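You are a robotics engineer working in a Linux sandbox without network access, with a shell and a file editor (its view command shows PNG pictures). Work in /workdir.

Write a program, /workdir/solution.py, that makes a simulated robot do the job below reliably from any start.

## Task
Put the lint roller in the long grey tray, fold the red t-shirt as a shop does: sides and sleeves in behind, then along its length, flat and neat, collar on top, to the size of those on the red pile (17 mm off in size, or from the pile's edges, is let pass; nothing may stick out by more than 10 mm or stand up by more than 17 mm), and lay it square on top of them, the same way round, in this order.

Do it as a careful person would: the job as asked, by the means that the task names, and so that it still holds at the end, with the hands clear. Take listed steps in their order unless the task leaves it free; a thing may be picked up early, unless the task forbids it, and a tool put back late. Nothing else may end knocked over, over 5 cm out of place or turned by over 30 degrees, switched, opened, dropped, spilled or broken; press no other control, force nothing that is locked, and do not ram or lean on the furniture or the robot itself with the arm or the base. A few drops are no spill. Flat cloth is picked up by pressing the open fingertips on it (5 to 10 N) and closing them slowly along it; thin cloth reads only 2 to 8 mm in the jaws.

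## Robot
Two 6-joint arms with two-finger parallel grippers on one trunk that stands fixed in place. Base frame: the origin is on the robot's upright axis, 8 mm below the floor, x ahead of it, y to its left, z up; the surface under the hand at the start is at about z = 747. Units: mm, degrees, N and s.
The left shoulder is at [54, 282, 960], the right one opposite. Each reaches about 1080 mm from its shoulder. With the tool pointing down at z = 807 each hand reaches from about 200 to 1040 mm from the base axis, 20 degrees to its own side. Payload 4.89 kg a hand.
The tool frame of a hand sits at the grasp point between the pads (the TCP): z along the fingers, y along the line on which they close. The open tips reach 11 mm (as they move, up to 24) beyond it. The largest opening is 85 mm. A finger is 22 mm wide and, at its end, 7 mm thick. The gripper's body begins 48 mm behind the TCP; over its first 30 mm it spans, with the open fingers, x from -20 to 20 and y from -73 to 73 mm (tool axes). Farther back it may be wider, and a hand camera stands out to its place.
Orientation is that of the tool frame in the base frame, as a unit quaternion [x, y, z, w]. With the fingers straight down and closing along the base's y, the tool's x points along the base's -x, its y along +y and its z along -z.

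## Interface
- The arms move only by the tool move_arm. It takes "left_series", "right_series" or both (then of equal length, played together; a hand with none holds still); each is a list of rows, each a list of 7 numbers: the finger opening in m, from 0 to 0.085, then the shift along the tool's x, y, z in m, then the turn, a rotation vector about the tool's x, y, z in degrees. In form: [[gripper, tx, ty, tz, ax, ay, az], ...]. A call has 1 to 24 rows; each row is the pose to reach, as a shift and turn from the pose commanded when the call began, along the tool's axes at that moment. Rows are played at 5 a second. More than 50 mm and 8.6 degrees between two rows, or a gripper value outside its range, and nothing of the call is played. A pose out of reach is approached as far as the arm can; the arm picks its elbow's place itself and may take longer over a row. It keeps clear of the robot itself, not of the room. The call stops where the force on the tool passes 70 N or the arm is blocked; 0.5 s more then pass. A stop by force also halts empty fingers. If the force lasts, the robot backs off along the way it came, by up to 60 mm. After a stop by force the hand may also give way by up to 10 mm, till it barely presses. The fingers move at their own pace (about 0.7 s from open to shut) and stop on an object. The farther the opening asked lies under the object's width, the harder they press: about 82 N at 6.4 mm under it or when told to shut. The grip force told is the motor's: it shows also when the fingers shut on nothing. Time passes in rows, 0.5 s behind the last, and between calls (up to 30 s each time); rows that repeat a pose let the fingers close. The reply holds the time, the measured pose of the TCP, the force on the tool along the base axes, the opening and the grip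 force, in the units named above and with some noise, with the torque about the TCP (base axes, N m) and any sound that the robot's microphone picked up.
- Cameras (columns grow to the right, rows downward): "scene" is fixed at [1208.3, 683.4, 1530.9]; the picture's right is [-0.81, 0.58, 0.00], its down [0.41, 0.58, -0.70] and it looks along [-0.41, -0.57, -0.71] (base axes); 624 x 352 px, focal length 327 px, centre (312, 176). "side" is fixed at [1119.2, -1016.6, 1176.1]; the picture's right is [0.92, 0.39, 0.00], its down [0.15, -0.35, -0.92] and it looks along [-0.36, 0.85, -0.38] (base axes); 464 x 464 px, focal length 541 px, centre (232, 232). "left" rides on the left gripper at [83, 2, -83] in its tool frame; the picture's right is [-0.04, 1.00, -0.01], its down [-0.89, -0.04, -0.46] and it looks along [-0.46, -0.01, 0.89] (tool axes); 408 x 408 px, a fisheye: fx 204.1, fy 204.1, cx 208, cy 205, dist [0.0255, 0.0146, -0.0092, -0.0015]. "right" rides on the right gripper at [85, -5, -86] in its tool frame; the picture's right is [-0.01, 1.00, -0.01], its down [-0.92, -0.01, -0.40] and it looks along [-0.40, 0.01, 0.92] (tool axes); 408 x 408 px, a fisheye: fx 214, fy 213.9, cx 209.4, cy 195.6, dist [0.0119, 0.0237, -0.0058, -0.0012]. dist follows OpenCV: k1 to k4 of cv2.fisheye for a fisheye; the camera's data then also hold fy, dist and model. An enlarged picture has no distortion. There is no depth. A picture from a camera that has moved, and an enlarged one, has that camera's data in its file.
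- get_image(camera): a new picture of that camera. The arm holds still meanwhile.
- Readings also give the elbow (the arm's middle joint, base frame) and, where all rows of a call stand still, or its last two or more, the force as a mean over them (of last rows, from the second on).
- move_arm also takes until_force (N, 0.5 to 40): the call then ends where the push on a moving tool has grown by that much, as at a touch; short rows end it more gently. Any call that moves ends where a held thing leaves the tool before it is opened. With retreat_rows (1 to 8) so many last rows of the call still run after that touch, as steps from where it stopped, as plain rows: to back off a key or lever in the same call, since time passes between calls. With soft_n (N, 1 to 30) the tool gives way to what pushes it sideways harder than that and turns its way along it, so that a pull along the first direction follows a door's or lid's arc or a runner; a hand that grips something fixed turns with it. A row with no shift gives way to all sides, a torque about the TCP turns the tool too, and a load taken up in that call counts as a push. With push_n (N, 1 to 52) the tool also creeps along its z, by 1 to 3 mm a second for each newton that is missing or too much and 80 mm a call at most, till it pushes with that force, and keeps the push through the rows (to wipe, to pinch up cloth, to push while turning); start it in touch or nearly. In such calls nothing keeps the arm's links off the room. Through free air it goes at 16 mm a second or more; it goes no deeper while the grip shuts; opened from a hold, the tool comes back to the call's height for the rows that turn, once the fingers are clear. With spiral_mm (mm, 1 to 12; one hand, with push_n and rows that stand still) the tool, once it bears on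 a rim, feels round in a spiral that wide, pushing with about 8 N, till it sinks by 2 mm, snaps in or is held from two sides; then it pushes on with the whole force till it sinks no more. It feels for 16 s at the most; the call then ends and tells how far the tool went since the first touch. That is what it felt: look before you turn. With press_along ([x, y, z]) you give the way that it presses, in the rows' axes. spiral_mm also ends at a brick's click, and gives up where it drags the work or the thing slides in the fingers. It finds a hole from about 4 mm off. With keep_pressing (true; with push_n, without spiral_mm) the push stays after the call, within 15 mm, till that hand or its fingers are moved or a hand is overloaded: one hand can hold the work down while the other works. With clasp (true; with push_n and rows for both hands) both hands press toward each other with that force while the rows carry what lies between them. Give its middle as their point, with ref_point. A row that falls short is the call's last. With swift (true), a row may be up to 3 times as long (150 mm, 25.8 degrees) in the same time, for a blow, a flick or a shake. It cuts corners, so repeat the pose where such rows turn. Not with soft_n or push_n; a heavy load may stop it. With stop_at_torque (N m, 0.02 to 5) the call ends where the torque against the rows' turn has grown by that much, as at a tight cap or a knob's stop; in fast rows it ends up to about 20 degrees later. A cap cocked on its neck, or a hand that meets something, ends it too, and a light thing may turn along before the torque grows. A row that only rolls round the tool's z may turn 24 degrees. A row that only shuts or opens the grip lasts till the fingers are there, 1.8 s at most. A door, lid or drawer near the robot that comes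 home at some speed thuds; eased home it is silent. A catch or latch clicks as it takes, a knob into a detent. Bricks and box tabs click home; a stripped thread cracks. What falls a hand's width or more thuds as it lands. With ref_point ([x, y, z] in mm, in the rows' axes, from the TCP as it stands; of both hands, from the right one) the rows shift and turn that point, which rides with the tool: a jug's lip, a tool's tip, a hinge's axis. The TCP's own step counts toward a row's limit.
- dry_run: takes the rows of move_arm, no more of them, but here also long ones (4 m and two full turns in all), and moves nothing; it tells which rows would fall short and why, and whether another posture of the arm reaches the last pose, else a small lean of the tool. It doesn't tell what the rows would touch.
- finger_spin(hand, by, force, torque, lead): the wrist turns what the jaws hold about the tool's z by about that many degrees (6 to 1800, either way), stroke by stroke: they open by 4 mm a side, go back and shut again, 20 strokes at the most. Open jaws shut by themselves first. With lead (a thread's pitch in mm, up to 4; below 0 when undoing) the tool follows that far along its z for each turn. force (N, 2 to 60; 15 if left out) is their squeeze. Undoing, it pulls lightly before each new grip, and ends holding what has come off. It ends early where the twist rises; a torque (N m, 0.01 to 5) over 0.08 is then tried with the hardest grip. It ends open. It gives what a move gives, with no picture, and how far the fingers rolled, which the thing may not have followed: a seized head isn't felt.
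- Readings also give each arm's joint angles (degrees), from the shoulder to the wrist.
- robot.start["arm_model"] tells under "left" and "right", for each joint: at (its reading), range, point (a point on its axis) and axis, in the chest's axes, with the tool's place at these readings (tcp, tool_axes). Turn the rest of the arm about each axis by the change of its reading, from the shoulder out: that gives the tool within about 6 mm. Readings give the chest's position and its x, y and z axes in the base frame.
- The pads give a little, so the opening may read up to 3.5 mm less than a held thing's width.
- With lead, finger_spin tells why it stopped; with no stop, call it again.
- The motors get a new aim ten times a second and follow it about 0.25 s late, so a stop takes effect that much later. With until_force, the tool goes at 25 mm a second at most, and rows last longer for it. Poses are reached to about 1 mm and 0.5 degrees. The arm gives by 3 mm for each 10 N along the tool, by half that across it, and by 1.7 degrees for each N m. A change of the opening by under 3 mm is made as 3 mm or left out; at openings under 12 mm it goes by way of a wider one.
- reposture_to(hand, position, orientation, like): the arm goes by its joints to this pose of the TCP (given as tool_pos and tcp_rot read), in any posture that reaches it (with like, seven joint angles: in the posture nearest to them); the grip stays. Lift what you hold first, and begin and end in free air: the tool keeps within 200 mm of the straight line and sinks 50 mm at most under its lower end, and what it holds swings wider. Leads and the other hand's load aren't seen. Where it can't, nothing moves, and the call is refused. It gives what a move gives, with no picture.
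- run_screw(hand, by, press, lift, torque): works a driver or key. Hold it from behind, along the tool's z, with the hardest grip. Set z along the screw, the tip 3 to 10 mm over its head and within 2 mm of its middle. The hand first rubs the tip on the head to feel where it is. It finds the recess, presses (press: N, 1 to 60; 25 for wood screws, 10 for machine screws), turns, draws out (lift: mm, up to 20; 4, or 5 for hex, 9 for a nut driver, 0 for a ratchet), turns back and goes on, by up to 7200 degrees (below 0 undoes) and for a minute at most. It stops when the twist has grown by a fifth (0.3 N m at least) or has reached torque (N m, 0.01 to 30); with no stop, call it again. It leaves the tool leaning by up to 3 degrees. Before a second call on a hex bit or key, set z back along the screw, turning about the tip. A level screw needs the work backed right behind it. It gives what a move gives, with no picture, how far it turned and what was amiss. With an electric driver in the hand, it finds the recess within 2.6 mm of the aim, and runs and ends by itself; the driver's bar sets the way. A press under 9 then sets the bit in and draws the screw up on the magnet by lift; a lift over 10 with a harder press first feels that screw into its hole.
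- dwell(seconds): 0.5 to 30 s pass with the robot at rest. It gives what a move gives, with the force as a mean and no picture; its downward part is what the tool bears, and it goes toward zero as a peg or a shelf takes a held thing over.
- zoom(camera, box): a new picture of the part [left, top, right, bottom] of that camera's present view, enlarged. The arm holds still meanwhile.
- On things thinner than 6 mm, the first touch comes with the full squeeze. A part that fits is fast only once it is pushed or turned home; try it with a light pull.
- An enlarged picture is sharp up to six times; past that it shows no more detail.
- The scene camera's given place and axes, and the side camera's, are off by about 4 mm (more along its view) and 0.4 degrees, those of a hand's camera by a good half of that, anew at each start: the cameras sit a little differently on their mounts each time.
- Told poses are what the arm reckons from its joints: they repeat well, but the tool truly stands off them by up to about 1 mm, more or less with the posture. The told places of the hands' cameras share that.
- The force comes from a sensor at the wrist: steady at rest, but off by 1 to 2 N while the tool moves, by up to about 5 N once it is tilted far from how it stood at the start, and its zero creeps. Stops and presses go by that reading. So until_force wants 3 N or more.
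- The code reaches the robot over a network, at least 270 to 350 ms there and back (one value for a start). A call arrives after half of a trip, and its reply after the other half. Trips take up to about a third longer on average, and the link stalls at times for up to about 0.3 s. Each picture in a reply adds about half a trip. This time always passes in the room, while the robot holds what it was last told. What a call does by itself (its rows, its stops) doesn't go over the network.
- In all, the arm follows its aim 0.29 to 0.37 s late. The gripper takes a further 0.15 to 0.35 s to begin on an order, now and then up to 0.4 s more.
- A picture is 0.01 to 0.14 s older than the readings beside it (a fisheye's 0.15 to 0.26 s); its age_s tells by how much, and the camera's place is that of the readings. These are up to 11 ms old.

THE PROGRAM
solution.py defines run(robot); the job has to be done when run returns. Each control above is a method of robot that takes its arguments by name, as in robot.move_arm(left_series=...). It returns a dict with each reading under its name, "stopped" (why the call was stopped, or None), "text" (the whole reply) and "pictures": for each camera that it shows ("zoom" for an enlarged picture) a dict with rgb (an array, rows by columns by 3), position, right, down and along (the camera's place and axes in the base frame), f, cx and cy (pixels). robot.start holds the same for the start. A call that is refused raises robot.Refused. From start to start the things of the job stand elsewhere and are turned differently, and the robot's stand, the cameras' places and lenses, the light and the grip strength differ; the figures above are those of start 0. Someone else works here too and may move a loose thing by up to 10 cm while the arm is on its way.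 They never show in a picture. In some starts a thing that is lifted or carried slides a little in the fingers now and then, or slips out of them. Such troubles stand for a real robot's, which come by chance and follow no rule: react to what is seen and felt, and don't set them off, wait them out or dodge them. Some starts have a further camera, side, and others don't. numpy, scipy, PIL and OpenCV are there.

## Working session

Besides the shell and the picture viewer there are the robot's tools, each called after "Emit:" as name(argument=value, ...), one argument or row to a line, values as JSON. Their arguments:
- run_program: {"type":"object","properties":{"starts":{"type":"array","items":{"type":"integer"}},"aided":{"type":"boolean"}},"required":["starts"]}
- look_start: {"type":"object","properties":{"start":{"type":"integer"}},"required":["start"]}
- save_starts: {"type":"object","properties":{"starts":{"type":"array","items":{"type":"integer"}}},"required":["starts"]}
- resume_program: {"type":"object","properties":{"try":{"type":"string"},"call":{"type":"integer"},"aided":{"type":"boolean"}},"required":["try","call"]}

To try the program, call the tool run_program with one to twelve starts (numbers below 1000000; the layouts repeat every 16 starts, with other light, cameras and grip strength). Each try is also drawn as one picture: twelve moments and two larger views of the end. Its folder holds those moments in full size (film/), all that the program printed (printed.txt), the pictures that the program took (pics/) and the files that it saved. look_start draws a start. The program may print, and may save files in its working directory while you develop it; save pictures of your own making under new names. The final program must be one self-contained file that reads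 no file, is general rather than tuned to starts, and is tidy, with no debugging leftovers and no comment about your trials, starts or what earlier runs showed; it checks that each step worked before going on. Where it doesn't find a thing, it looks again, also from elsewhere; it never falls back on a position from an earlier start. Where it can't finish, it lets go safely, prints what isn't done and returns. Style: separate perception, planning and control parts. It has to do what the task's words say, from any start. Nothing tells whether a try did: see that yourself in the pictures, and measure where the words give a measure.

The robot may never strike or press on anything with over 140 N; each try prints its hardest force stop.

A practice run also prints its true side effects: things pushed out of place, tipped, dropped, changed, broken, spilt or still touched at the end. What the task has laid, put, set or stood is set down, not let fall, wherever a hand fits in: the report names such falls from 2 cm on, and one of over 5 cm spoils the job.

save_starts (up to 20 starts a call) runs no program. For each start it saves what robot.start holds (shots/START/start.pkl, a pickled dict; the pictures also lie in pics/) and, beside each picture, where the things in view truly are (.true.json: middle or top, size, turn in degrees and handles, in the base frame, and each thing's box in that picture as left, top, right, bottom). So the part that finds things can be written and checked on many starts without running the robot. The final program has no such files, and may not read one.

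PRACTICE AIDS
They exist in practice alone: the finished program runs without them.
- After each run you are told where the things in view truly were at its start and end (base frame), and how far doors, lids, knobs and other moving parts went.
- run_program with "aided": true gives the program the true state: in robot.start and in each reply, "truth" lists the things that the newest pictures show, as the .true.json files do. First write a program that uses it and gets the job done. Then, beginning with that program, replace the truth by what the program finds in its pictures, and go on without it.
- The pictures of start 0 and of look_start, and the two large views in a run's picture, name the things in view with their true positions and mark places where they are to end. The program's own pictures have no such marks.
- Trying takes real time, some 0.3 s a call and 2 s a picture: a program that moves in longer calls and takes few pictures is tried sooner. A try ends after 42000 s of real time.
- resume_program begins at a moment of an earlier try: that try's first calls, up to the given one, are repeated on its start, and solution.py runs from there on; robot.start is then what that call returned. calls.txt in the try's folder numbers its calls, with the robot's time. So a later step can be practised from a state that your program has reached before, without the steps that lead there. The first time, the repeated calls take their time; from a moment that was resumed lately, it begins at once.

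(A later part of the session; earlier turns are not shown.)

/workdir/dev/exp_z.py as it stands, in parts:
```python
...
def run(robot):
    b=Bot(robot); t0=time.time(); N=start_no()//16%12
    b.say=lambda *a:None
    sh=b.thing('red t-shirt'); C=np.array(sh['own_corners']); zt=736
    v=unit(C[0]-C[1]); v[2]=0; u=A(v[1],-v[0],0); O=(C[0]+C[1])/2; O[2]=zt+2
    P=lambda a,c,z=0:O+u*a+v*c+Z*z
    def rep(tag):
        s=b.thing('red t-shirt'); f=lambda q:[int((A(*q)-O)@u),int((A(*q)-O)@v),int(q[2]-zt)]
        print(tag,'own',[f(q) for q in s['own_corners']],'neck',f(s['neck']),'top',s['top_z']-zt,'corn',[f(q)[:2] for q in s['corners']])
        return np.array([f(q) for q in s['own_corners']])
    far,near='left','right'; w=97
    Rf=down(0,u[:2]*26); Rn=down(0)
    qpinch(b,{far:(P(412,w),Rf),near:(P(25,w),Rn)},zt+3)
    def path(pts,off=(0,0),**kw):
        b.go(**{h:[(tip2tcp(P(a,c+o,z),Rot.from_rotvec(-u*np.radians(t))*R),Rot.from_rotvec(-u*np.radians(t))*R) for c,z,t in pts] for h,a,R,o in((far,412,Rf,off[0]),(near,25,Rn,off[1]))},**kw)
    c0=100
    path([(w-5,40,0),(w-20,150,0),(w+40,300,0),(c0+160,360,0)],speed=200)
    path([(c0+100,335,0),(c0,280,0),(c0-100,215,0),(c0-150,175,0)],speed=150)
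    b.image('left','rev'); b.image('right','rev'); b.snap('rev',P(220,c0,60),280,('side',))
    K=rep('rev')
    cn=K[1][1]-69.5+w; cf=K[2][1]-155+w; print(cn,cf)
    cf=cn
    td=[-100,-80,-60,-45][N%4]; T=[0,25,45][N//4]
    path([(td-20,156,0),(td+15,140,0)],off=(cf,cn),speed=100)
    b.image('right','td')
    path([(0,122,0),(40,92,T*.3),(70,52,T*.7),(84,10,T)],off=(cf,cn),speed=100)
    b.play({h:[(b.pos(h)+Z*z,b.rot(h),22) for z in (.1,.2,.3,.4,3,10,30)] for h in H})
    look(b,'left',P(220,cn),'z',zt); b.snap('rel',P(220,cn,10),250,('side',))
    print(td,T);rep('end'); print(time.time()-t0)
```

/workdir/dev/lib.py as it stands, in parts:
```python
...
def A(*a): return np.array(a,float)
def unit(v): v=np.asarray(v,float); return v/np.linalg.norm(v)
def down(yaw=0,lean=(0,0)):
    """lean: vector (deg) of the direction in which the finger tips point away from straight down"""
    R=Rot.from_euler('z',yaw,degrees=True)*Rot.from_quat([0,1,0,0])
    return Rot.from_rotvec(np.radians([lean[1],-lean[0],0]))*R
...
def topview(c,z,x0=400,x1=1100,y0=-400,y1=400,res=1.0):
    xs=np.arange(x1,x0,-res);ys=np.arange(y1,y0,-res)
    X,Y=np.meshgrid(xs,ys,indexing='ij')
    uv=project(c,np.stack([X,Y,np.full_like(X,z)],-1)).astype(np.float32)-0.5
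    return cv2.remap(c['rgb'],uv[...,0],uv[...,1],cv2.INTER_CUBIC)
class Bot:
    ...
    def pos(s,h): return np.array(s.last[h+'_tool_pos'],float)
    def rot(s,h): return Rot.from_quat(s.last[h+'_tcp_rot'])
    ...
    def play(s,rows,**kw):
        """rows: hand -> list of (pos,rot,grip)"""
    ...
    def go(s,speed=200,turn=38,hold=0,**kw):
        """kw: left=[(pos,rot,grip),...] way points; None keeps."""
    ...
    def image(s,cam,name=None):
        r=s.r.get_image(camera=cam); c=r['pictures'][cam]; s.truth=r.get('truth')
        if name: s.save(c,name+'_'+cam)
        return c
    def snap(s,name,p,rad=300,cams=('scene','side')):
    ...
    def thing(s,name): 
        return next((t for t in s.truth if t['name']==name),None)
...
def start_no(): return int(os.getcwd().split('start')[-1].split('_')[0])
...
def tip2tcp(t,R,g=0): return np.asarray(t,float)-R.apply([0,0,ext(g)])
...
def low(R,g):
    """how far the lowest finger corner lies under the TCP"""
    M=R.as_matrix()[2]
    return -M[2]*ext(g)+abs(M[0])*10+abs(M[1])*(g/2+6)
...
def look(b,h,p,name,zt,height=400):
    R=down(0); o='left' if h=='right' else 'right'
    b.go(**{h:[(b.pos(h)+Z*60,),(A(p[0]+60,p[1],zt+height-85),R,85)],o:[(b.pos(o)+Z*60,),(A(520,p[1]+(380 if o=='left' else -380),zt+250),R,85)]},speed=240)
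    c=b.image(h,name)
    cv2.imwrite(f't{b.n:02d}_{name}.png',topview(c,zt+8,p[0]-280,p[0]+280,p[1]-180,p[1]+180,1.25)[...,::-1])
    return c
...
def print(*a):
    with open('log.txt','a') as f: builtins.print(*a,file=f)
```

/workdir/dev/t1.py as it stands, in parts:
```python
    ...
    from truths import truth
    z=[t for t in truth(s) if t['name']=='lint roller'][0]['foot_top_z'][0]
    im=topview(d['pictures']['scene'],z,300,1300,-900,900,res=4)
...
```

View /workdir/dev/a.png

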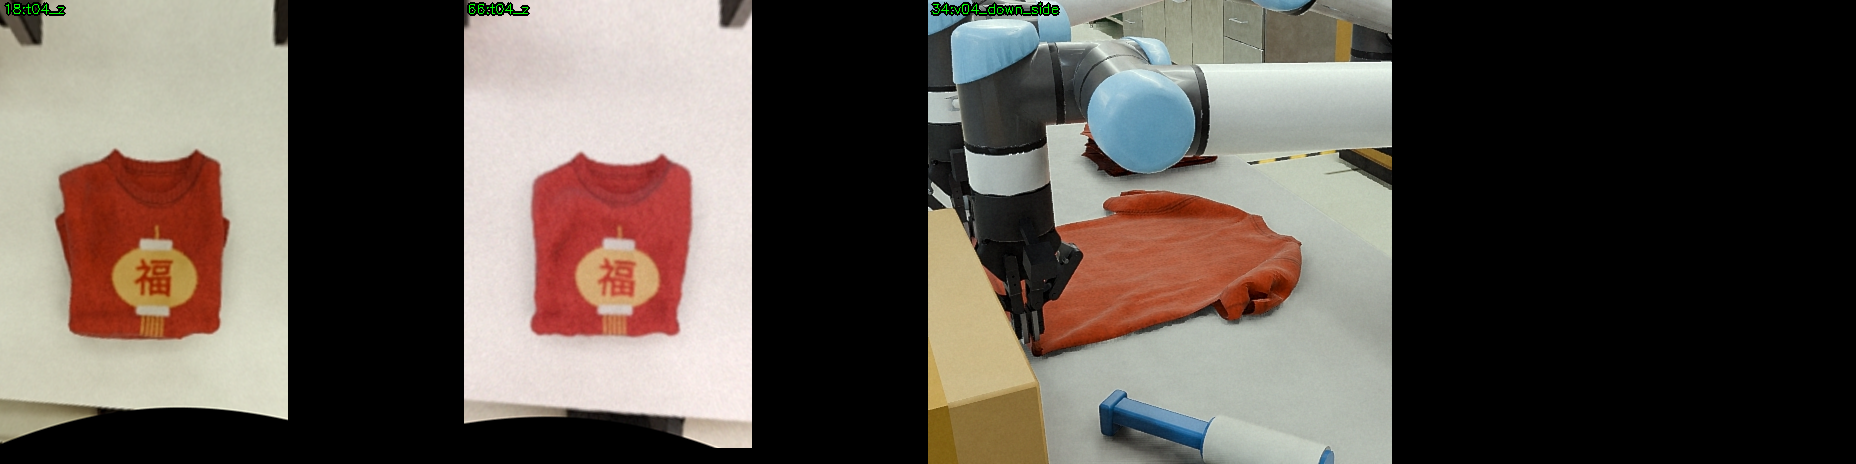

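```bash
cd /workdir && cat runs/004_start{34,50}/calls.txt | head -22 | tr '\n' ';'; cat >> dev/lib.py <<'E'
from scipy import ndimage as ndi
def redness(im):
    f=cv2.GaussianBlur(im.astype(np.float32),(0,0),1.0)
    return (f[...,0]-f[...,1])/(f[...,0]+f[...,1]+10)
def outline(c,z,p,rx=300,ry=220):
    im=topview(c,z,p[0]-rx,p[0]+rx,p[1]-ry,p[1]+ry)
    m=ndi.binary_fill_holes(cv2.morphologyEx((redness(im)>0.22).astype(np.uint8),cv2.MORPH_CLOSE,np.ones((7,7))))
    l,n=ndi.label(m); k=l[rx,ry] or 1+np.argmax(np.bincount(l.ravel())[1:])
    i,j=np.nonzero(l==k)
    return np.stack([p[0]+rx-i,p[1]+ry-j],1)
def frame(pts,yaw=0):
    for _ in range(3):
        u=A(np.cos(yaw),np.sin(yaw)); v=A(-u[1],u[0]); a,c=pts@u,pts@v
        lo,hi=np.percentile(a,[0.5,99.9]); S=np.arange(lo+10,hi-35,10)
        E=np.array([[c[abs(a-s)<2].min(),c[abs(a-s)<2].max()] for s in S])
        k=np.polyfit(S,E.mean(1),1); yaw+=k[0]
    O=u*lo+v*np.polyval(k,lo)
    print(' frame O',O.round(),'yaw %.1f len %.0f'%(np.degrees(yaw),hi-lo),'widths',(E[:,1]-E[:,0])[::3].round().astype(int).tolist())
    return A(*O,0),A(*u,0),A(*v,0),hi-lo,np.median(E[:,1]-E[:,0])
E
cat > solution.py <<'E'
import sys; sys.path.insert(0,'/workdir/dev')
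from lib import *
def run(robot):
    b=Bot(robot); t0=time.time(); N=start_no()//16%12
    say=b.say; b.say=lambda t='':say('%s rt%.0f'%(t,time.time()-t0))
    sh=b.thing('red t-shirt'); C=np.array(sh['own_corners']); zt=736
    pile=b.thing('folded red t-shirt')
    v=unit(C[0]-C[1]); v[2]=0; u=A(v[1],-v[0],0); O=(C[0]+C[1])/2; O[2]=zt+2
    P=lambda a,c,z=0:O+u*a+v*c+Z*z
    def rep(tag):
        s=b.thing('red t-shirt'); f=lambda q:[int((A(*q)-O)@u),int((A(*q)-O)@v),int(q[2]-O[2]+2)]
        print(tag,'own',[f(q) for q in s['own_corners']],'neck',f(s['neck']),'top',s['top_z']-O[2]+2,'corn',[f(q)[:2] for q in s['corners']])
        return np.array([f(q) for q in s['own_corners']])
    def pinch(spec,g,press=1.5):
        b.go(**{h:[(p+Z*50,R,g),(p+Z*12,R,g)] for h,(p,R) in spec.items()},speed=240,turn=42)
        b.play({h:[(p+Z*dz,R,q) for dz,q in ((5,g),(1,g),(-press+.7,g),(-press,g))] for h,(p,R) in spec.items()}); b.say('press')
        b.play({h:[(p+Z*dz,R,q) for dz,q in ((-press/2+.3,0),(-press/2+.9,0),(-press/2+1.5,0))] for h,(p,R) in spec.items()}); b.say('pinched')
    def at(t,R,g,zc):
        p=tip2tcp(t,R); p[2]=zc+low(R,g); return p,R
    def release(g,to):
        b.play({h:[(b.pos(h)-b.rot(h).apply([0,0,z]),b.rot(h),g) for z in (.6,1.2,1.8,2.4,5,15,35,60)] for h in H})
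    far,near='left','right'; w=97
    Rf=down(0,u[:2]*26); Rn=down(0)
    pinch({far:at(P(412,w),Rf,30,zt+3),near:at(P(25,w),Rn,30,zt+3)},30)
    def path(pts,off=(0,0),**kw):
        b.go(**{h:[(tip2tcp(P(a,c+o,z),Rot.from_rotvec(-u*np.radians(t))*R),Rot.from_rotvec(-u*np.radians(t))*R) for c,z,t in pts] for h,a,R,o in((far,412,Rf,off[0]),(near,25,Rn,off[1]))},**kw)
    c0=100
    path([(w-5,40,0),(w-20,150,0),(w+40,300,0),(c0+160,360,0)],speed=220)
    path([(c0+100,335,0),(c0,280,0),(c0-100,215,0),(c0-150,175,0)],speed=150)
    b.image('left'); K=rep('rev')
    taper=[14,14,-15][N%3]
    cn=K[1][1]+27; cf=K[2][1]-58+taper
    path([(-100,156,0),(-65,140,0),(0,122,0),(40,92,8),(70,52,17),(84,10,25)],off=(cf,cn),speed=110)
    release(22,0)
    c=look(b,'left',P(220,cn),'z',zt); b.say('looked')
    O,u,v,L,W=frame(outline(c,zt+10,P(220,cn))); O[2]=zt+2; rep('strip')
    S={'left':1,'right':-1}
    R={'left':down(-90+np.degrees(np.arctan2(u[1],u[0])),-v[:2]*20),'right':down(90+np.degrees(np.arctan2(u[1],u[0])),v[:2]*20)}
    if N==11:
        b.snap('before',P(150,0,10),180)
        R={h:down(-90*S[h],-v[:2]*S[h]*5) for h in H}
        for a in (25,75,125):
            b.go(**{h:[(at(P(a,S[h]*(W/2-5)),R[h],18,zt+z)[0],R[h],18) for z in (35,0)] for h in H},speed=120,hold=1); b.say('press')
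            b.go(**{h:(b.pos(h)+Z*30,) for h in H})
        b.go(**{h:(b.pos(h)+Z*80+u*100,) for h in H})
        b.snap('after',P(150,0,10),180); rep('pressed')
    hw=[40,55][N//3%2]; peak=[185,205,205][N%3]; g=50
    print('taper',taper,'hw',hw,'peak',peak)
    b.go(**{h:(P(210,S[h]*(hw+60),130),R[h],g) for h in H},speed=240,turn=42)
    pinch({h:at(P(210,S[h]*hw),R[h],g,zt+4) for h in H},g,2)
    def path(pts,**kw):
        T=lambda t:Rot.from_rotvec(-v*np.radians(t))
        b.go(**{h:[(tip2tcp(P(a,S[h]*hw,z),T(t)*R[h]),T(t)*R[h]) for a,z,t in pts] for h in H},**kw); b.say('path')
    path([(245,45,0),(325,130,8),(390,peak-8,15),(415,peak,15)],speed=150)
    b.snap('up',P(400,0,110),170,('side',)); rep('up')
    path([(340,min(peak,192),15),(275,165,15),(210,105,15),(178,48,22),(165,15,30)],speed=130)
    b.image('right'); rep('down')
    release(30,0)
    b.go(**{h:(b.pos(h)+Z*40+v*S[h]*60,) for h in H})
    c=look(b,'left',P(270,0),'l',zt+15,350); b.snap('rel',P(270,0,10),150,('side',))
    O,u,v,L,W=frame(outline(c,zt+18,P(270,0)),np.arctan2(u[1],u[0])); O[2]=zt+2; rep('packet')
    lean,g,ins=[(12,45,-3),(25,55,-2),(45,50,12),(25,40,4)][N%4]
    print('lean',lean,g,ins)
    def Rs(h,l): return down(np.degrees(np.arctan2(u[1],u[0])),-v[:2]*S[h]*l)
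    cl=np.cos(np.radians(lean)); a0=105; hv=W/2-ins-g/2*cl
    b.go(**{h:(P(a0,S[h]*(hv+60),130),Rs(h,lean),g) for h in H},speed=240,turn=42)
    if ins>0:
        b.go(**{h:[at(P(a0,S[h]*(hv+ins+6)),Rs(h,lean),g,zt+z)+(g,) for z in (50,0.3)] for h in H},speed=150)
        b.go(**{h:at(P(a0,S[h]*hv),Rs(h,lean),g,zt+0.3) for h in H},speed=40); b.say('in')
        b.play({h:[(b.pos(h)+Z*dz,b.rot(h),0) for dz in (-.6,-1.2,-1.8)] for h in H}); b.say('pinched')
    else:
        pinch({h:at(P(a0,S[h]*hv),Rs(h,lean),g,zt+1) for h in H},g,1)
    hh=hv-12
    def path(pts,**kw):
        b.go(**{h:[(tip2tcp(P(a0,S[h]*c,z),Rs(h,l)),Rs(h,l)) for c,z,l in pts] for h in H},**kw); b.say('path')
    path([(hh,40,(lean+45)/2),(hh,150,45)],speed=120)
    b.snap('carry',P(a0,0,120),170); rep('carry')
    y=np.radians(pile['yaw']+90); u=A(np.cos(y),np.sin(y),0); v=A(-u[1],u[0],0); O=A(*pile['centre'])-u*L/2; O[2]=pile['foot_top_z'][1]+2
    path([(hh,90,45)],speed=200)
    path([(hh,40,50),(hv,14,55)],speed=60)
    b.snap('set',P(a0,0,20),170,('side',))
    release(30,0)
    c=look(b,'right',P(115,0),'p',O[2]+10,350); b.snap('end',P(115,0,0),150)
    rep('end'); b.say('end')
E
```

```text
1 3.3 s move_arm;2 4.6 s move_arm;3 7.0 s move_arm;4 9.5 s move_arm;5 11.4 s move_arm;6 14.9 s move_arm;7 15.2 s zoom;8 15.7 s zoom;9 20.6 s move_arm;10 20.9 s zoom;11 21.5 s zoom;12 23.9 s move_arm;13 25.8 s move_arm;14 26.1 s zoom;15 26.6 s zoom;1 3.0 s move_arm;2 5.0 s move_arm;3 7.0 s move_arm;4 9.3 s move_arm;5 11.7 s move_arm;6 14.2 s move_arm;7 14.6 s zoom;
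```

Emit:
run_program(
  starts=[2,18,34,50,66,82,98,114,130,146,162,178],
  aided=true,
)

```text
start 2: the program ran to its end; ended at 86 s after 38 calls; force stops 0; side effects: none; picture: runs/008_start2/film.png
truly, at the start (base frame, mm): lint roller middle [849.0, 359.0, 757.0], turned 35.0 degrees; roller tray top [836.0, -448.0, 740.0], turned -103.0 degrees; red t-shirt middle [733.0, -27.0, 738.0], its own corners (two of the hem, then the upper outer ends) [[503.0, 142.0, 738.0], [500.0, -191.0, 738.0], [845.0, -281.0, 739.0], [850.0, 224.0, 739.0]], the middle of its top edge [936.0, -29.0, 737.0], 100% lying open; folded red t-shirt middle [559.0, -439.0, 788.0], turned -92.0 degrees; folded red t-shirt middle [561.0, -436.0, 767.0], turned -91.0 degrees; folded red t-shirt middle [567.0, -444.0, 746.0], turned -93.0 degrees; long grey tray middle [836.0, -448.0, 748.0], turned -103.0 degrees
truly, at the end (base frame, mm): lint roller middle [849.0, 359.0, 757.0], turned 35.0 degrees; roller tray top [836.0, -448.0, 740.0], turned -103.0 degrees; red t-shirt middle [545.0, -434.0, 811.0], its own corners (two of the hem, then the upper outer ends) [[641.0, -351.0, 800.0], [636.0, -492.0, 807.0], [580.0, -405.0, 803.0], [589.0, -449.0, 808.0]], the middle of its top edge [659.0, -452.0, 800.0], 30% lying open; folded red t-shirt middle [559.0, -439.0, 788.0], turned -92.0 degrees; folded red t-shirt middle [561.0, -436.0, 767.0], turned -91.0 degrees; folded red t-shirt middle [567.0, -444.0, 746.0], turned -93.0 degrees; long grey tray middle [836.0, -448.0, 748.0], turned -103.0 degrees

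start 18: the program ran to its end; ended at 86 s after 38 calls; force stops 0; side effects: none; picture: runs/008_start18/film.png
truly, at the start (base frame, mm): lint roller middle [849.0, 359.0, 757.0], turned 35.0 degrees; roller tray top [836.0, -448.0, 740.0], turned -103.0 degrees; red t-shirt middle [733.0, -27.0, 738.0], its own corners (two of the hem, then the upper outer ends) [[503.0, 142.0, 738.0], [500.0, -191.0, 738.0], [845.0, -281.0, 739.0], [850.0, 224.0, 739.0]], the middle of its top edge [936.0, -29.0, 737.0], 100% lying open; folded red t-shirt middle [559.0, -439.0, 788.0], turned -92.0 degrees; folded red t-shirt middle [561.0, -436.0, 767.0], turned -91.0 degrees; folded red t-shirt middle [567.0, -444.0, 746.0], turned -93.0 degrees; long grey tray middle [836.0, -448.0, 748.0], turned -103.0 degrees
truly, at the end (base frame, mm): lint roller middle [849.0, 359.0, 757.0], turned 35.0 degrees; roller tray top [836.0, -448.0, 740.0], turned -103.0 degrees; red t-shirt middle [549.0, -437.0, 811.0], its own corners (two of the hem, then the upper outer ends) [[617.0, -339.0, 772.0], [619.0, -522.0, 799.0], [594.0, -419.0, 803.0], [584.0, -457.0, 809.0]], the middle of its top edge [655.0, -476.0, 800.0], 30% lying open; folded red t-shirt middle [559.0, -439.0, 788.0], turned -92.0 degrees; folded red t-shirt middle [561.0, -436.0, 767.0], turned -91.0 degrees; folded red t-shirt middle [567.0, -444.0, 746.0], turned -93.0 degrees; long grey tray middle [836.0, -448.0, 748.0], turned -103.0 degrees

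start 34: the program ran to its end; ended at 80 s after 38 calls; force stops 0; side effects: none; picture: runs/008_start34/film.png
truly, at the start (base frame, mm): lint roller middle [849.0, 359.0, 757.0], turned 35.0 degrees; roller tray top [836.0, -448.0, 740.0], turned -103.0 degrees; red t-shirt middle [733.0, -27.0, 738.0], its own corners (two of the hem, then the upper outer ends) [[503.0, 142.0, 738.0], [500.0, -191.0, 738.0], [845.0, -281.0, 739.0], [850.0, 224.0, 739.0]], the middle of its top edge [936.0, -29.0, 737.0], 100% lying open; folded red t-shirt middle [559.0, -439.0, 788.0], turned -92.0 degrees; folded red t-shirt middle [561.0, -436.0, 767.0], turned -91.0 degrees; folded red t-shirt middle [567.0, -444.0, 746.0], turned -93.0 degrees; long grey tray middle [836.0, -448.0, 748.0], turned -103.0 degrees
truly, at the end (base frame, mm): lint roller middle [849.0, 359.0, 757.0], turned 35.0 degrees; roller tray top [836.0, -448.0, 740.0], turned -103.0 degrees; red t-shirt middle [546.0, -442.0, 814.0], its own corners (two of the hem, then the upper outer ends) [[620.0, -367.0, 800.0], [627.0, -475.0, 813.0], [589.0, -417.0, 803.0], [591.0, -458.0, 809.0]], the middle of its top edge [650.0, -461.0, 800.0], 27% lying open; folded red t-shirt middle [560.0, -439.0, 788.0], turned -92.0 degrees; folded red t-shirt middle [561.0, -437.0, 767.0], turned -91.0 degrees; folded red t-shirt middle [567.0, -444.0, 746.0], turned -93.0 degrees; long grey tray middle [836.0, -448.0, 748.0], turned -103.0 degrees

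start 50: the program ran to its end; ended at 89 s after 38 calls; force stops 0; side effects: none; picture: runs/008_start50/film.png
truly, at the start (base frame, mm): lint roller middle [849.0, 359.0, 757.0], turned 35.0 degrees; roller tray top [836.0, -448.0, 740.0], turned -103.0 degrees; red t-shirt middle [733.0, -27.0, 738.0], its own corners (two of the hem, then the upper outer ends) [[503.0, 142.0, 738.0], [500.0, -191.0, 738.0], [845.0, -281.0, 739.0], [850.0, 224.0, 739.0]], the middle of its top edge [936.0, -29.0, 737.0], 100% lying open; folded red t-shirt middle [559.0, -439.0, 788.0], turned -92.0 degrees; folded red t-shirt middle [561.0, -436.0, 767.0], turned -91.0 degrees; folded red t-shirt middle [567.0, -444.0, 746.0], turned -93.0 degrees
truly, at the end (base frame, mm): lint roller middle [849.0, 359.0, 757.0], turned 35.0 degrees; roller tray top [836.0, -448.0, 740.0], turned -103.0 degrees; red t-shirt middle [544.0, -439.0, 811.0], its own corners (two of the hem, then the upper outer ends) [[631.0, -356.0, 800.0], [628.0, -484.0, 806.0], [580.0, -411.0, 803.0], [597.0, -448.0, 807.0]], the middle of its top edge [663.0, -461.0, 800.0], 31% lying open; folded red t-shirt middle [559.0, -439.0, 788.0], turned -92.0 degrees; folded red t-shirt middle [561.0, -436.0, 767.0], turned -91.0 degrees; folded red t-shirt middle [567.0, -444.0, 746.0], turned -93.0 degrees; long grey tray middle [836.0, -448.0, 748.0], turned -103.0 degrees

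start 66: the program ran to its end; ended at 88 s after 38 calls; force stops 0; side effects: none; picture: runs/008_start66/film.png
truly, at the start (base frame, mm): lint roller middle [849.0, 359.0, 757.0], turned 35.0 degrees; roller tray top [836.0, -448.0, 740.0], turned -103.0 degrees; red t-shirt middle [733.0, -27.0, 738.0], its own corners (two of the hem, then the upper outer ends) [[503.0, 142.0, 738.0], [500.0, -191.0, 738.0], [845.0, -281.0, 739.0], [850.0, 224.0, 739.0]], the middle of its top edge [936.0, -29.0, 737.0], 100% lying open; folded red t-shirt middle [559.0, -439.0, 788.0], turned -92.0 degrees; folded red t-shirt middle [561.0, -436.0, 767.0], turned -91.0 degrees; folded red t-shirt middle [567.0, -444.0, 746.0], turned -93.0 degrees; long grey tray middle [836.0, -448.0, 748.0], turned -103.0 degrees; child shirts carton middle [1002.0, -601.0, 837.0], turned -96.0 degrees
truly, at the end (base frame, mm): lint roller middle [849.0, 359.0, 757.0], turned 35.0 degrees; roller tray top [836.0, -448.0, 740.0], turned -103.0 degrees; red t-shirt middle [545.0, -445.0, 813.0], its own corners (two of the hem, then the upper outer ends) [[626.0, -366.0, 800.0], [623.0, -491.0, 799.0], [585.0, -415.0, 803.0], [585.0, -460.0, 811.0]], the middle of its top edge [651.0, -450.0, 800.0], 28% lying open; folded red t-shirt middle [559.0, -439.0, 788.0], turned -92.0 degrees; folded red t-shirt middle [561.0, -436.0, 767.0], turned -91.0 degrees; folded red t-shirt middle [567.0, -444.0, 746.0], turned -93.0 degrees; long grey tray middle [836.0, -448.0, 748.0], turned -103.0 degrees

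start 82: the program ran to its end; ended at 84 s after 38 calls; force stops 0; side effects: none; picture: runs/008_start82/film.png
truly, at the start (base frame, mm): lint roller middle [849.0, 359.0, 757.0], turned 35.0 degrees; roller tray top [836.0, -448.0, 740.0], turned -103.0 degrees; red t-shirt middle [733.0, -27.0, 738.0], its own corners (two of the hem, then the upper outer ends) [[503.0, 142.0, 738.0], [500.0, -191.0, 738.0], [845.0, -281.0, 739.0], [850.0, 224.0, 739.0]], the middle of its top edge [936.0, -29.0, 737.0], 100% lying open; folded red t-shirt middle [559.0, -439.0, 788.0], turned -92.0 degrees; folded red t-shirt middle [561.0, -436.0, 767.0], turned -91.0 degrees; folded red t-shirt middle [567.0, -444.0, 746.0], turned -93.0 degrees; long grey tray middle [836.0, -448.0, 748.0], turned -103.0 degrees
truly, at the end (base frame, mm): lint roller middle [849.0, 359.0, 757.0], turned 35.0 degrees; roller tray top [836.0, -448.0, 740.0], turned -103.0 degrees; red t-shirt middle [547.0, -405.0, 813.0], its own corners (two of the hem, then the upper outer ends) [[622.0, -367.0, 807.0], [592.0, -294.0, 744.0], [593.0, -410.0, 799.0], [600.0, -415.0, 799.0]], the middle of its top edge [616.0, -454.0, 800.0], 26% lying open; folded red t-shirt middle [559.0, -439.0, 788.0], turned -92.0 degrees; folded red t-shirt middle [561.0, -436.0, 767.0], turned -91.0 degrees; folded red t-shirt middle [567.0, -444.0, 746.0], turned -93.0 degrees; long grey tray middle [836.0, -448.0, 748.0], turned -103.0 degrees

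start 98: the program ran to its end; ended at 92 s after 38 calls; force stops 0; side effects: none; picture: runs/008_start98/film.png
truly, at the start (base frame, mm): lint roller middle [849.0, 359.0, 757.0], turned 35.0 degrees; roller tray top [836.0, -448.0, 740.0], turned -103.0 degrees; red t-shirt middle [733.0, -27.0, 738.0], its own corners (two of the hem, then the upper outer ends) [[503.0, 142.0, 738.0], [500.0, -191.0, 738.0], [845.0, -281.0, 739.0], [850.0, 224.0, 739.0]], the middle of its top edge [936.0, -29.0, 737.0], 100% lying open; folded red t-shirt middle [559.0, -439.0, 788.0], turned -92.0 degrees; folded red t-shirt middle [561.0, -436.0, 767.0], turned -91.0 degrees; folded red t-shirt middle [567.0, -444.0, 746.0], turned -93.0 degrees
truly, at the end (base frame, mm): lint roller middle [849.0, 359.0, 757.0], turned 35.0 degrees; roller tray top [836.0, -448.0, 740.0], turned -103.0 degrees; red t-shirt middle [548.0, -441.0, 812.0], its own corners (two of the hem, then the upper outer ends) [[610.0, -319.0, 769.0], [634.0, -501.0, 799.0], [595.0, -432.0, 803.0], [599.0, -445.0, 806.0]], the middle of its top edge [647.0, -476.0, 803.0], 30% lying open; folded red t-shirt middle [559.0, -439.0, 788.0], turned -92.0 degrees; folded red t-shirt middle [561.0, -436.0, 767.0], turned -91.0 degrees; folded red t-shirt middle [567.0, -444.0, 746.0], turned -93.0 degrees; long grey tray middle [836.0, -448.0, 748.0], turned -103.0 degrees

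start 114: the program ran to its end; ended at 87 s after 38 calls; force stops 0; side effects: none; picture: runs/008_start114/film.png
truly, at the start (base frame, mm): lint roller middle [849.0, 359.0, 757.0], turned 35.0 degrees; roller tray top [836.0, -448.0, 740.0], turned -103.0 degrees; red t-shirt middle [733.0, -27.0, 738.0], its own corners (two of the hem, then the upper outer ends) [[503.0, 142.0, 738.0], [500.0, -191.0, 738.0], [845.0, -281.0, 739.0], [850.0, 224.0, 739.0]], the middle of its top edge [936.0, -29.0, 737.0], 100% lying open; folded red t-shirt middle [559.0, -439.0, 788.0], turned -92.0 degrees; folded red t-shirt middle [561.0, -436.0, 767.0], turned -91.0 degrees; folded red t-shirt middle [567.0, -444.0, 746.0], turned -93.0 degrees
truly, at the end (base frame, mm): lint roller middle [849.0, 359.0, 757.0], turned 35.0 degrees; roller tray top [836.0, -448.0, 740.0], turned -103.0 degrees; red t-shirt middle [547.0, -444.0, 810.0], its own corners (two of the hem, then the upper outer ends) [[612.0, -344.0, 793.0], [642.0, -502.0, 807.0], [592.0, -429.0, 803.0], [609.0, -432.0, 803.0]], the middle of its top edge [663.0, -475.0, 800.0], 34% lying open; folded red t-shirt middle [559.0, -439.0, 788.0], turned -92.0 degrees; folded red t-shirt middle [561.0, -436.0, 767.0], turned -91.0 degrees; folded red t-shirt middle [567.0, -444.0, 746.0], turned -93.0 degrees; long grey tray middle [836.0, -448.0, 748.0], turned -103.0 degrees

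start 130: the program ran to its end; ended at 87 s after 38 calls; force stops 0; side effects: none; picture: runs/008_start130/film.png
truly, at the start (base frame, mm): lint roller middle [849.0, 359.0, 757.0], turned 35.0 degrees; roller tray top [836.0, -448.0, 740.0], turned -103.0 degrees; red t-shirt middle [733.0, -27.0, 738.0], its own corners (two of the hem, then the upper outer ends) [[503.0, 142.0, 738.0], [500.0, -191.0, 738.0], [845.0, -281.0, 739.0], [850.0, 224.0, 739.0]], the middle of its top edge [936.0, -29.0, 737.0], 100% lying open; folded red t-shirt middle [559.0, -439.0, 788.0], turned -92.0 degrees; folded red t-shirt middle [561.0, -436.0, 767.0], turned -91.0 degrees; folded red t-shirt middle [567.0, -444.0, 746.0], turned -93.0 degrees
truly, at the end (base frame, mm): lint roller middle [849.0, 359.0, 757.0], turned 35.0 degrees; roller tray top [836.0, -448.0, 740.0], turned -103.0 degrees; red t-shirt middle [545.0, -440.0, 812.0], its own corners (two of the hem, then the upper outer ends) [[638.0, -366.0, 801.0], [638.0, -486.0, 800.0], [576.0, -394.0, 803.0], [596.0, -462.0, 813.0]], the middle of its top edge [657.0, -450.0, 800.0], 28% lying open; folded red t-shirt middle [560.0, -440.0, 788.0], turned -92.0 degrees; folded red t-shirt middle [561.0, -437.0, 767.0], turned -91.0 degrees; folded red t-shirt middle [567.0, -445.0, 746.0], turned -94.0 degrees; long grey tray middle [836.0, -448.0, 748.0], turned -103.0 degrees

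start 146: the program ran to its end; ended at 82 s after 38 calls; force stops 0; side effects: none; picture: runs/008_start146/film.png
truly, at the start (base frame, mm): lint roller middle [849.0, 359.0, 757.0], turned 35.0 degrees; roller tray top [836.0, -448.0, 740.0], turned -103.0 degrees; red t-shirt middle [733.0, -27.0, 738.0], its own corners (two of the hem, then the upper outer ends) [[503.0, 142.0, 738.0], [500.0, -191.0, 738.0], [845.0, -281.0, 739.0], [850.0, 224.0, 739.0]], the middle of its top edge [936.0, -29.0, 737.0], 100% lying open; folded red t-shirt middle [559.0, -439.0, 788.0], turned -92.0 degrees; folded red t-shirt middle [561.0, -436.0, 767.0], turned -91.0 degrees; folded red t-shirt middle [567.0, -444.0, 746.0], turned -93.0 degrees; child shirts carton middle [1077.0, 336.0, 837.0], turned -93.0 degrees; long grey tray middle [836.0, -448.0, 748.0], turned -103.0 degrees
truly, at the end (base frame, mm): lint roller middle [849.0, 359.0, 757.0], turned 35.0 degrees; roller tray top [836.0, -448.0, 740.0], turned -103.0 degrees; red t-shirt middle [545.0, -414.0, 812.0], its own corners (two of the hem, then the upper outer ends) [[625.0, -347.0, 794.0], [556.0, -315.0, 754.0], [602.0, -428.0, 799.0], [593.0, -401.0, 799.0]], the middle of its top edge [651.0, -467.0, 800.0], 29% lying open; folded red t-shirt middle [559.0, -439.0, 788.0], turned -92.0 degrees; folded red t-shirt middle [561.0, -436.0, 767.0], turned -91.0 degrees; folded red t-shirt middle [567.0, -444.0, 746.0], turned -93.0 degrees; long grey tray middle [836.0, -448.0, 748.0], turned -103.0 degrees

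start 162: the program ran to its end; ended at 87 s after 38 calls; force stops 0; side effects: none; picture: runs/008_start162/film.png
truly, at the start (base frame, mm): lint roller middle [849.0, 359.0, 757.0], turned 35.0 degrees; roller tray top [836.0, -448.0, 740.0], turned -103.0 degrees; red t-shirt middle [733.0, -27.0, 738.0], its own corners (two of the hem, then the upper outer ends) [[503.0, 142.0, 738.0], [500.0, -191.0, 738.0], [845.0, -281.0, 739.0], [850.0, 224.0, 739.0]], the middle of its top edge [936.0, -29.0, 737.0], 100% lying open; folded red t-shirt middle [559.0, -439.0, 788.0], turned -92.0 degrees; folded red t-shirt middle [561.0, -436.0, 767.0], turned -91.0 degrees; folded red t-shirt middle [567.0, -444.0, 746.0], turned -93.0 degrees; long grey tray middle [836.0, -448.0, 748.0], turned -103.0 degrees
truly, at the end (base frame, mm): lint roller middle [849.0, 359.0, 757.0], turned 35.0 degrees; roller tray top [836.0, -448.0, 740.0], turned -103.0 degrees; red t-shirt middle [547.0, -438.0, 814.0], its own corners (two of the hem, then the upper outer ends) [[631.0, -375.0, 803.0], [626.0, -500.0, 803.0], [566.0, -406.0, 804.0], [594.0, -449.0, 812.0]], the middle of its top edge [631.0, -448.0, 800.0], 26% lying open; folded red t-shirt middle [559.0, -438.0, 788.0], turned -92.0 degrees; folded red t-shirt middle [561.0, -436.0, 767.0], turned -91.0 degrees; folded red t-shirt middle [567.0, -444.0, 746.0], turned -93.0 degrees; long grey tray middle [836.0, -448.0, 748.0], turned -103.0 degrees

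start 178: the program ran to its end; ended at 100 s after 49 calls; force stops 0; side effects: none; picture: runs/008_start178/film.png
truly, at the start (base frame, mm): lint roller middle [849.0, 359.0, 757.0], turned 35.0 degrees; roller tray top [836.0, -448.0, 740.0], turned -103.0 degrees; red t-shirt middle [733.0, -27.0, 738.0], its own corners (two of the hem, then the upper outer ends) [[503.0, 142.0, 738.0], [500.0, -191.0, 738.0], [845.0, -281.0, 739.0], [850.0, 224.0, 739.0]], the middle of its top edge [936.0, -29.0, 737.0], 100% lying open; folded red t-shirt middle [559.0, -439.0, 788.0], turned -92.0 degrees; folded red t-shirt middle [561.0, -436.0, 767.0], turned -91.0 degrees; folded red t-shirt middle [567.0, -444.0, 746.0], turned -93.0 degrees; long grey tray middle [836.0, -448.0, 748.0], turned -103.0 degrees; child shirts carton middle [1002.0, -601.0, 837.0], turned -96.0 degrees
truly, at the end (base frame, mm): lint roller middle [849.0, 359.0, 757.0], turned 35.0 degrees; roller tray top [836.0, -448.0, 740.0], turned -103.0 degrees; red t-shirt middle [546.0, -436.0, 813.0], its own corners (two of the hem, then the upper outer ends) [[645.0, -366.0, 808.0], [636.0, -502.0, 799.0], [584.0, -389.0, 810.0], [591.0, -461.0, 816.0]], the middle of its top edge [658.0, -442.0, 800.0], 28% lying open; folded red t-shirt middle [560.0, -438.0, 788.0], turned -92.0 degrees; folded red t-shirt middle [561.0, -436.0, 767.0], turned -91.0 degrees; folded red t-shirt middle [567.0, -444.0, 746.0], turned -93.0 degrees; long grey tray middle [836.0, -448.0, 748.0], turned -103.0 degrees
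```

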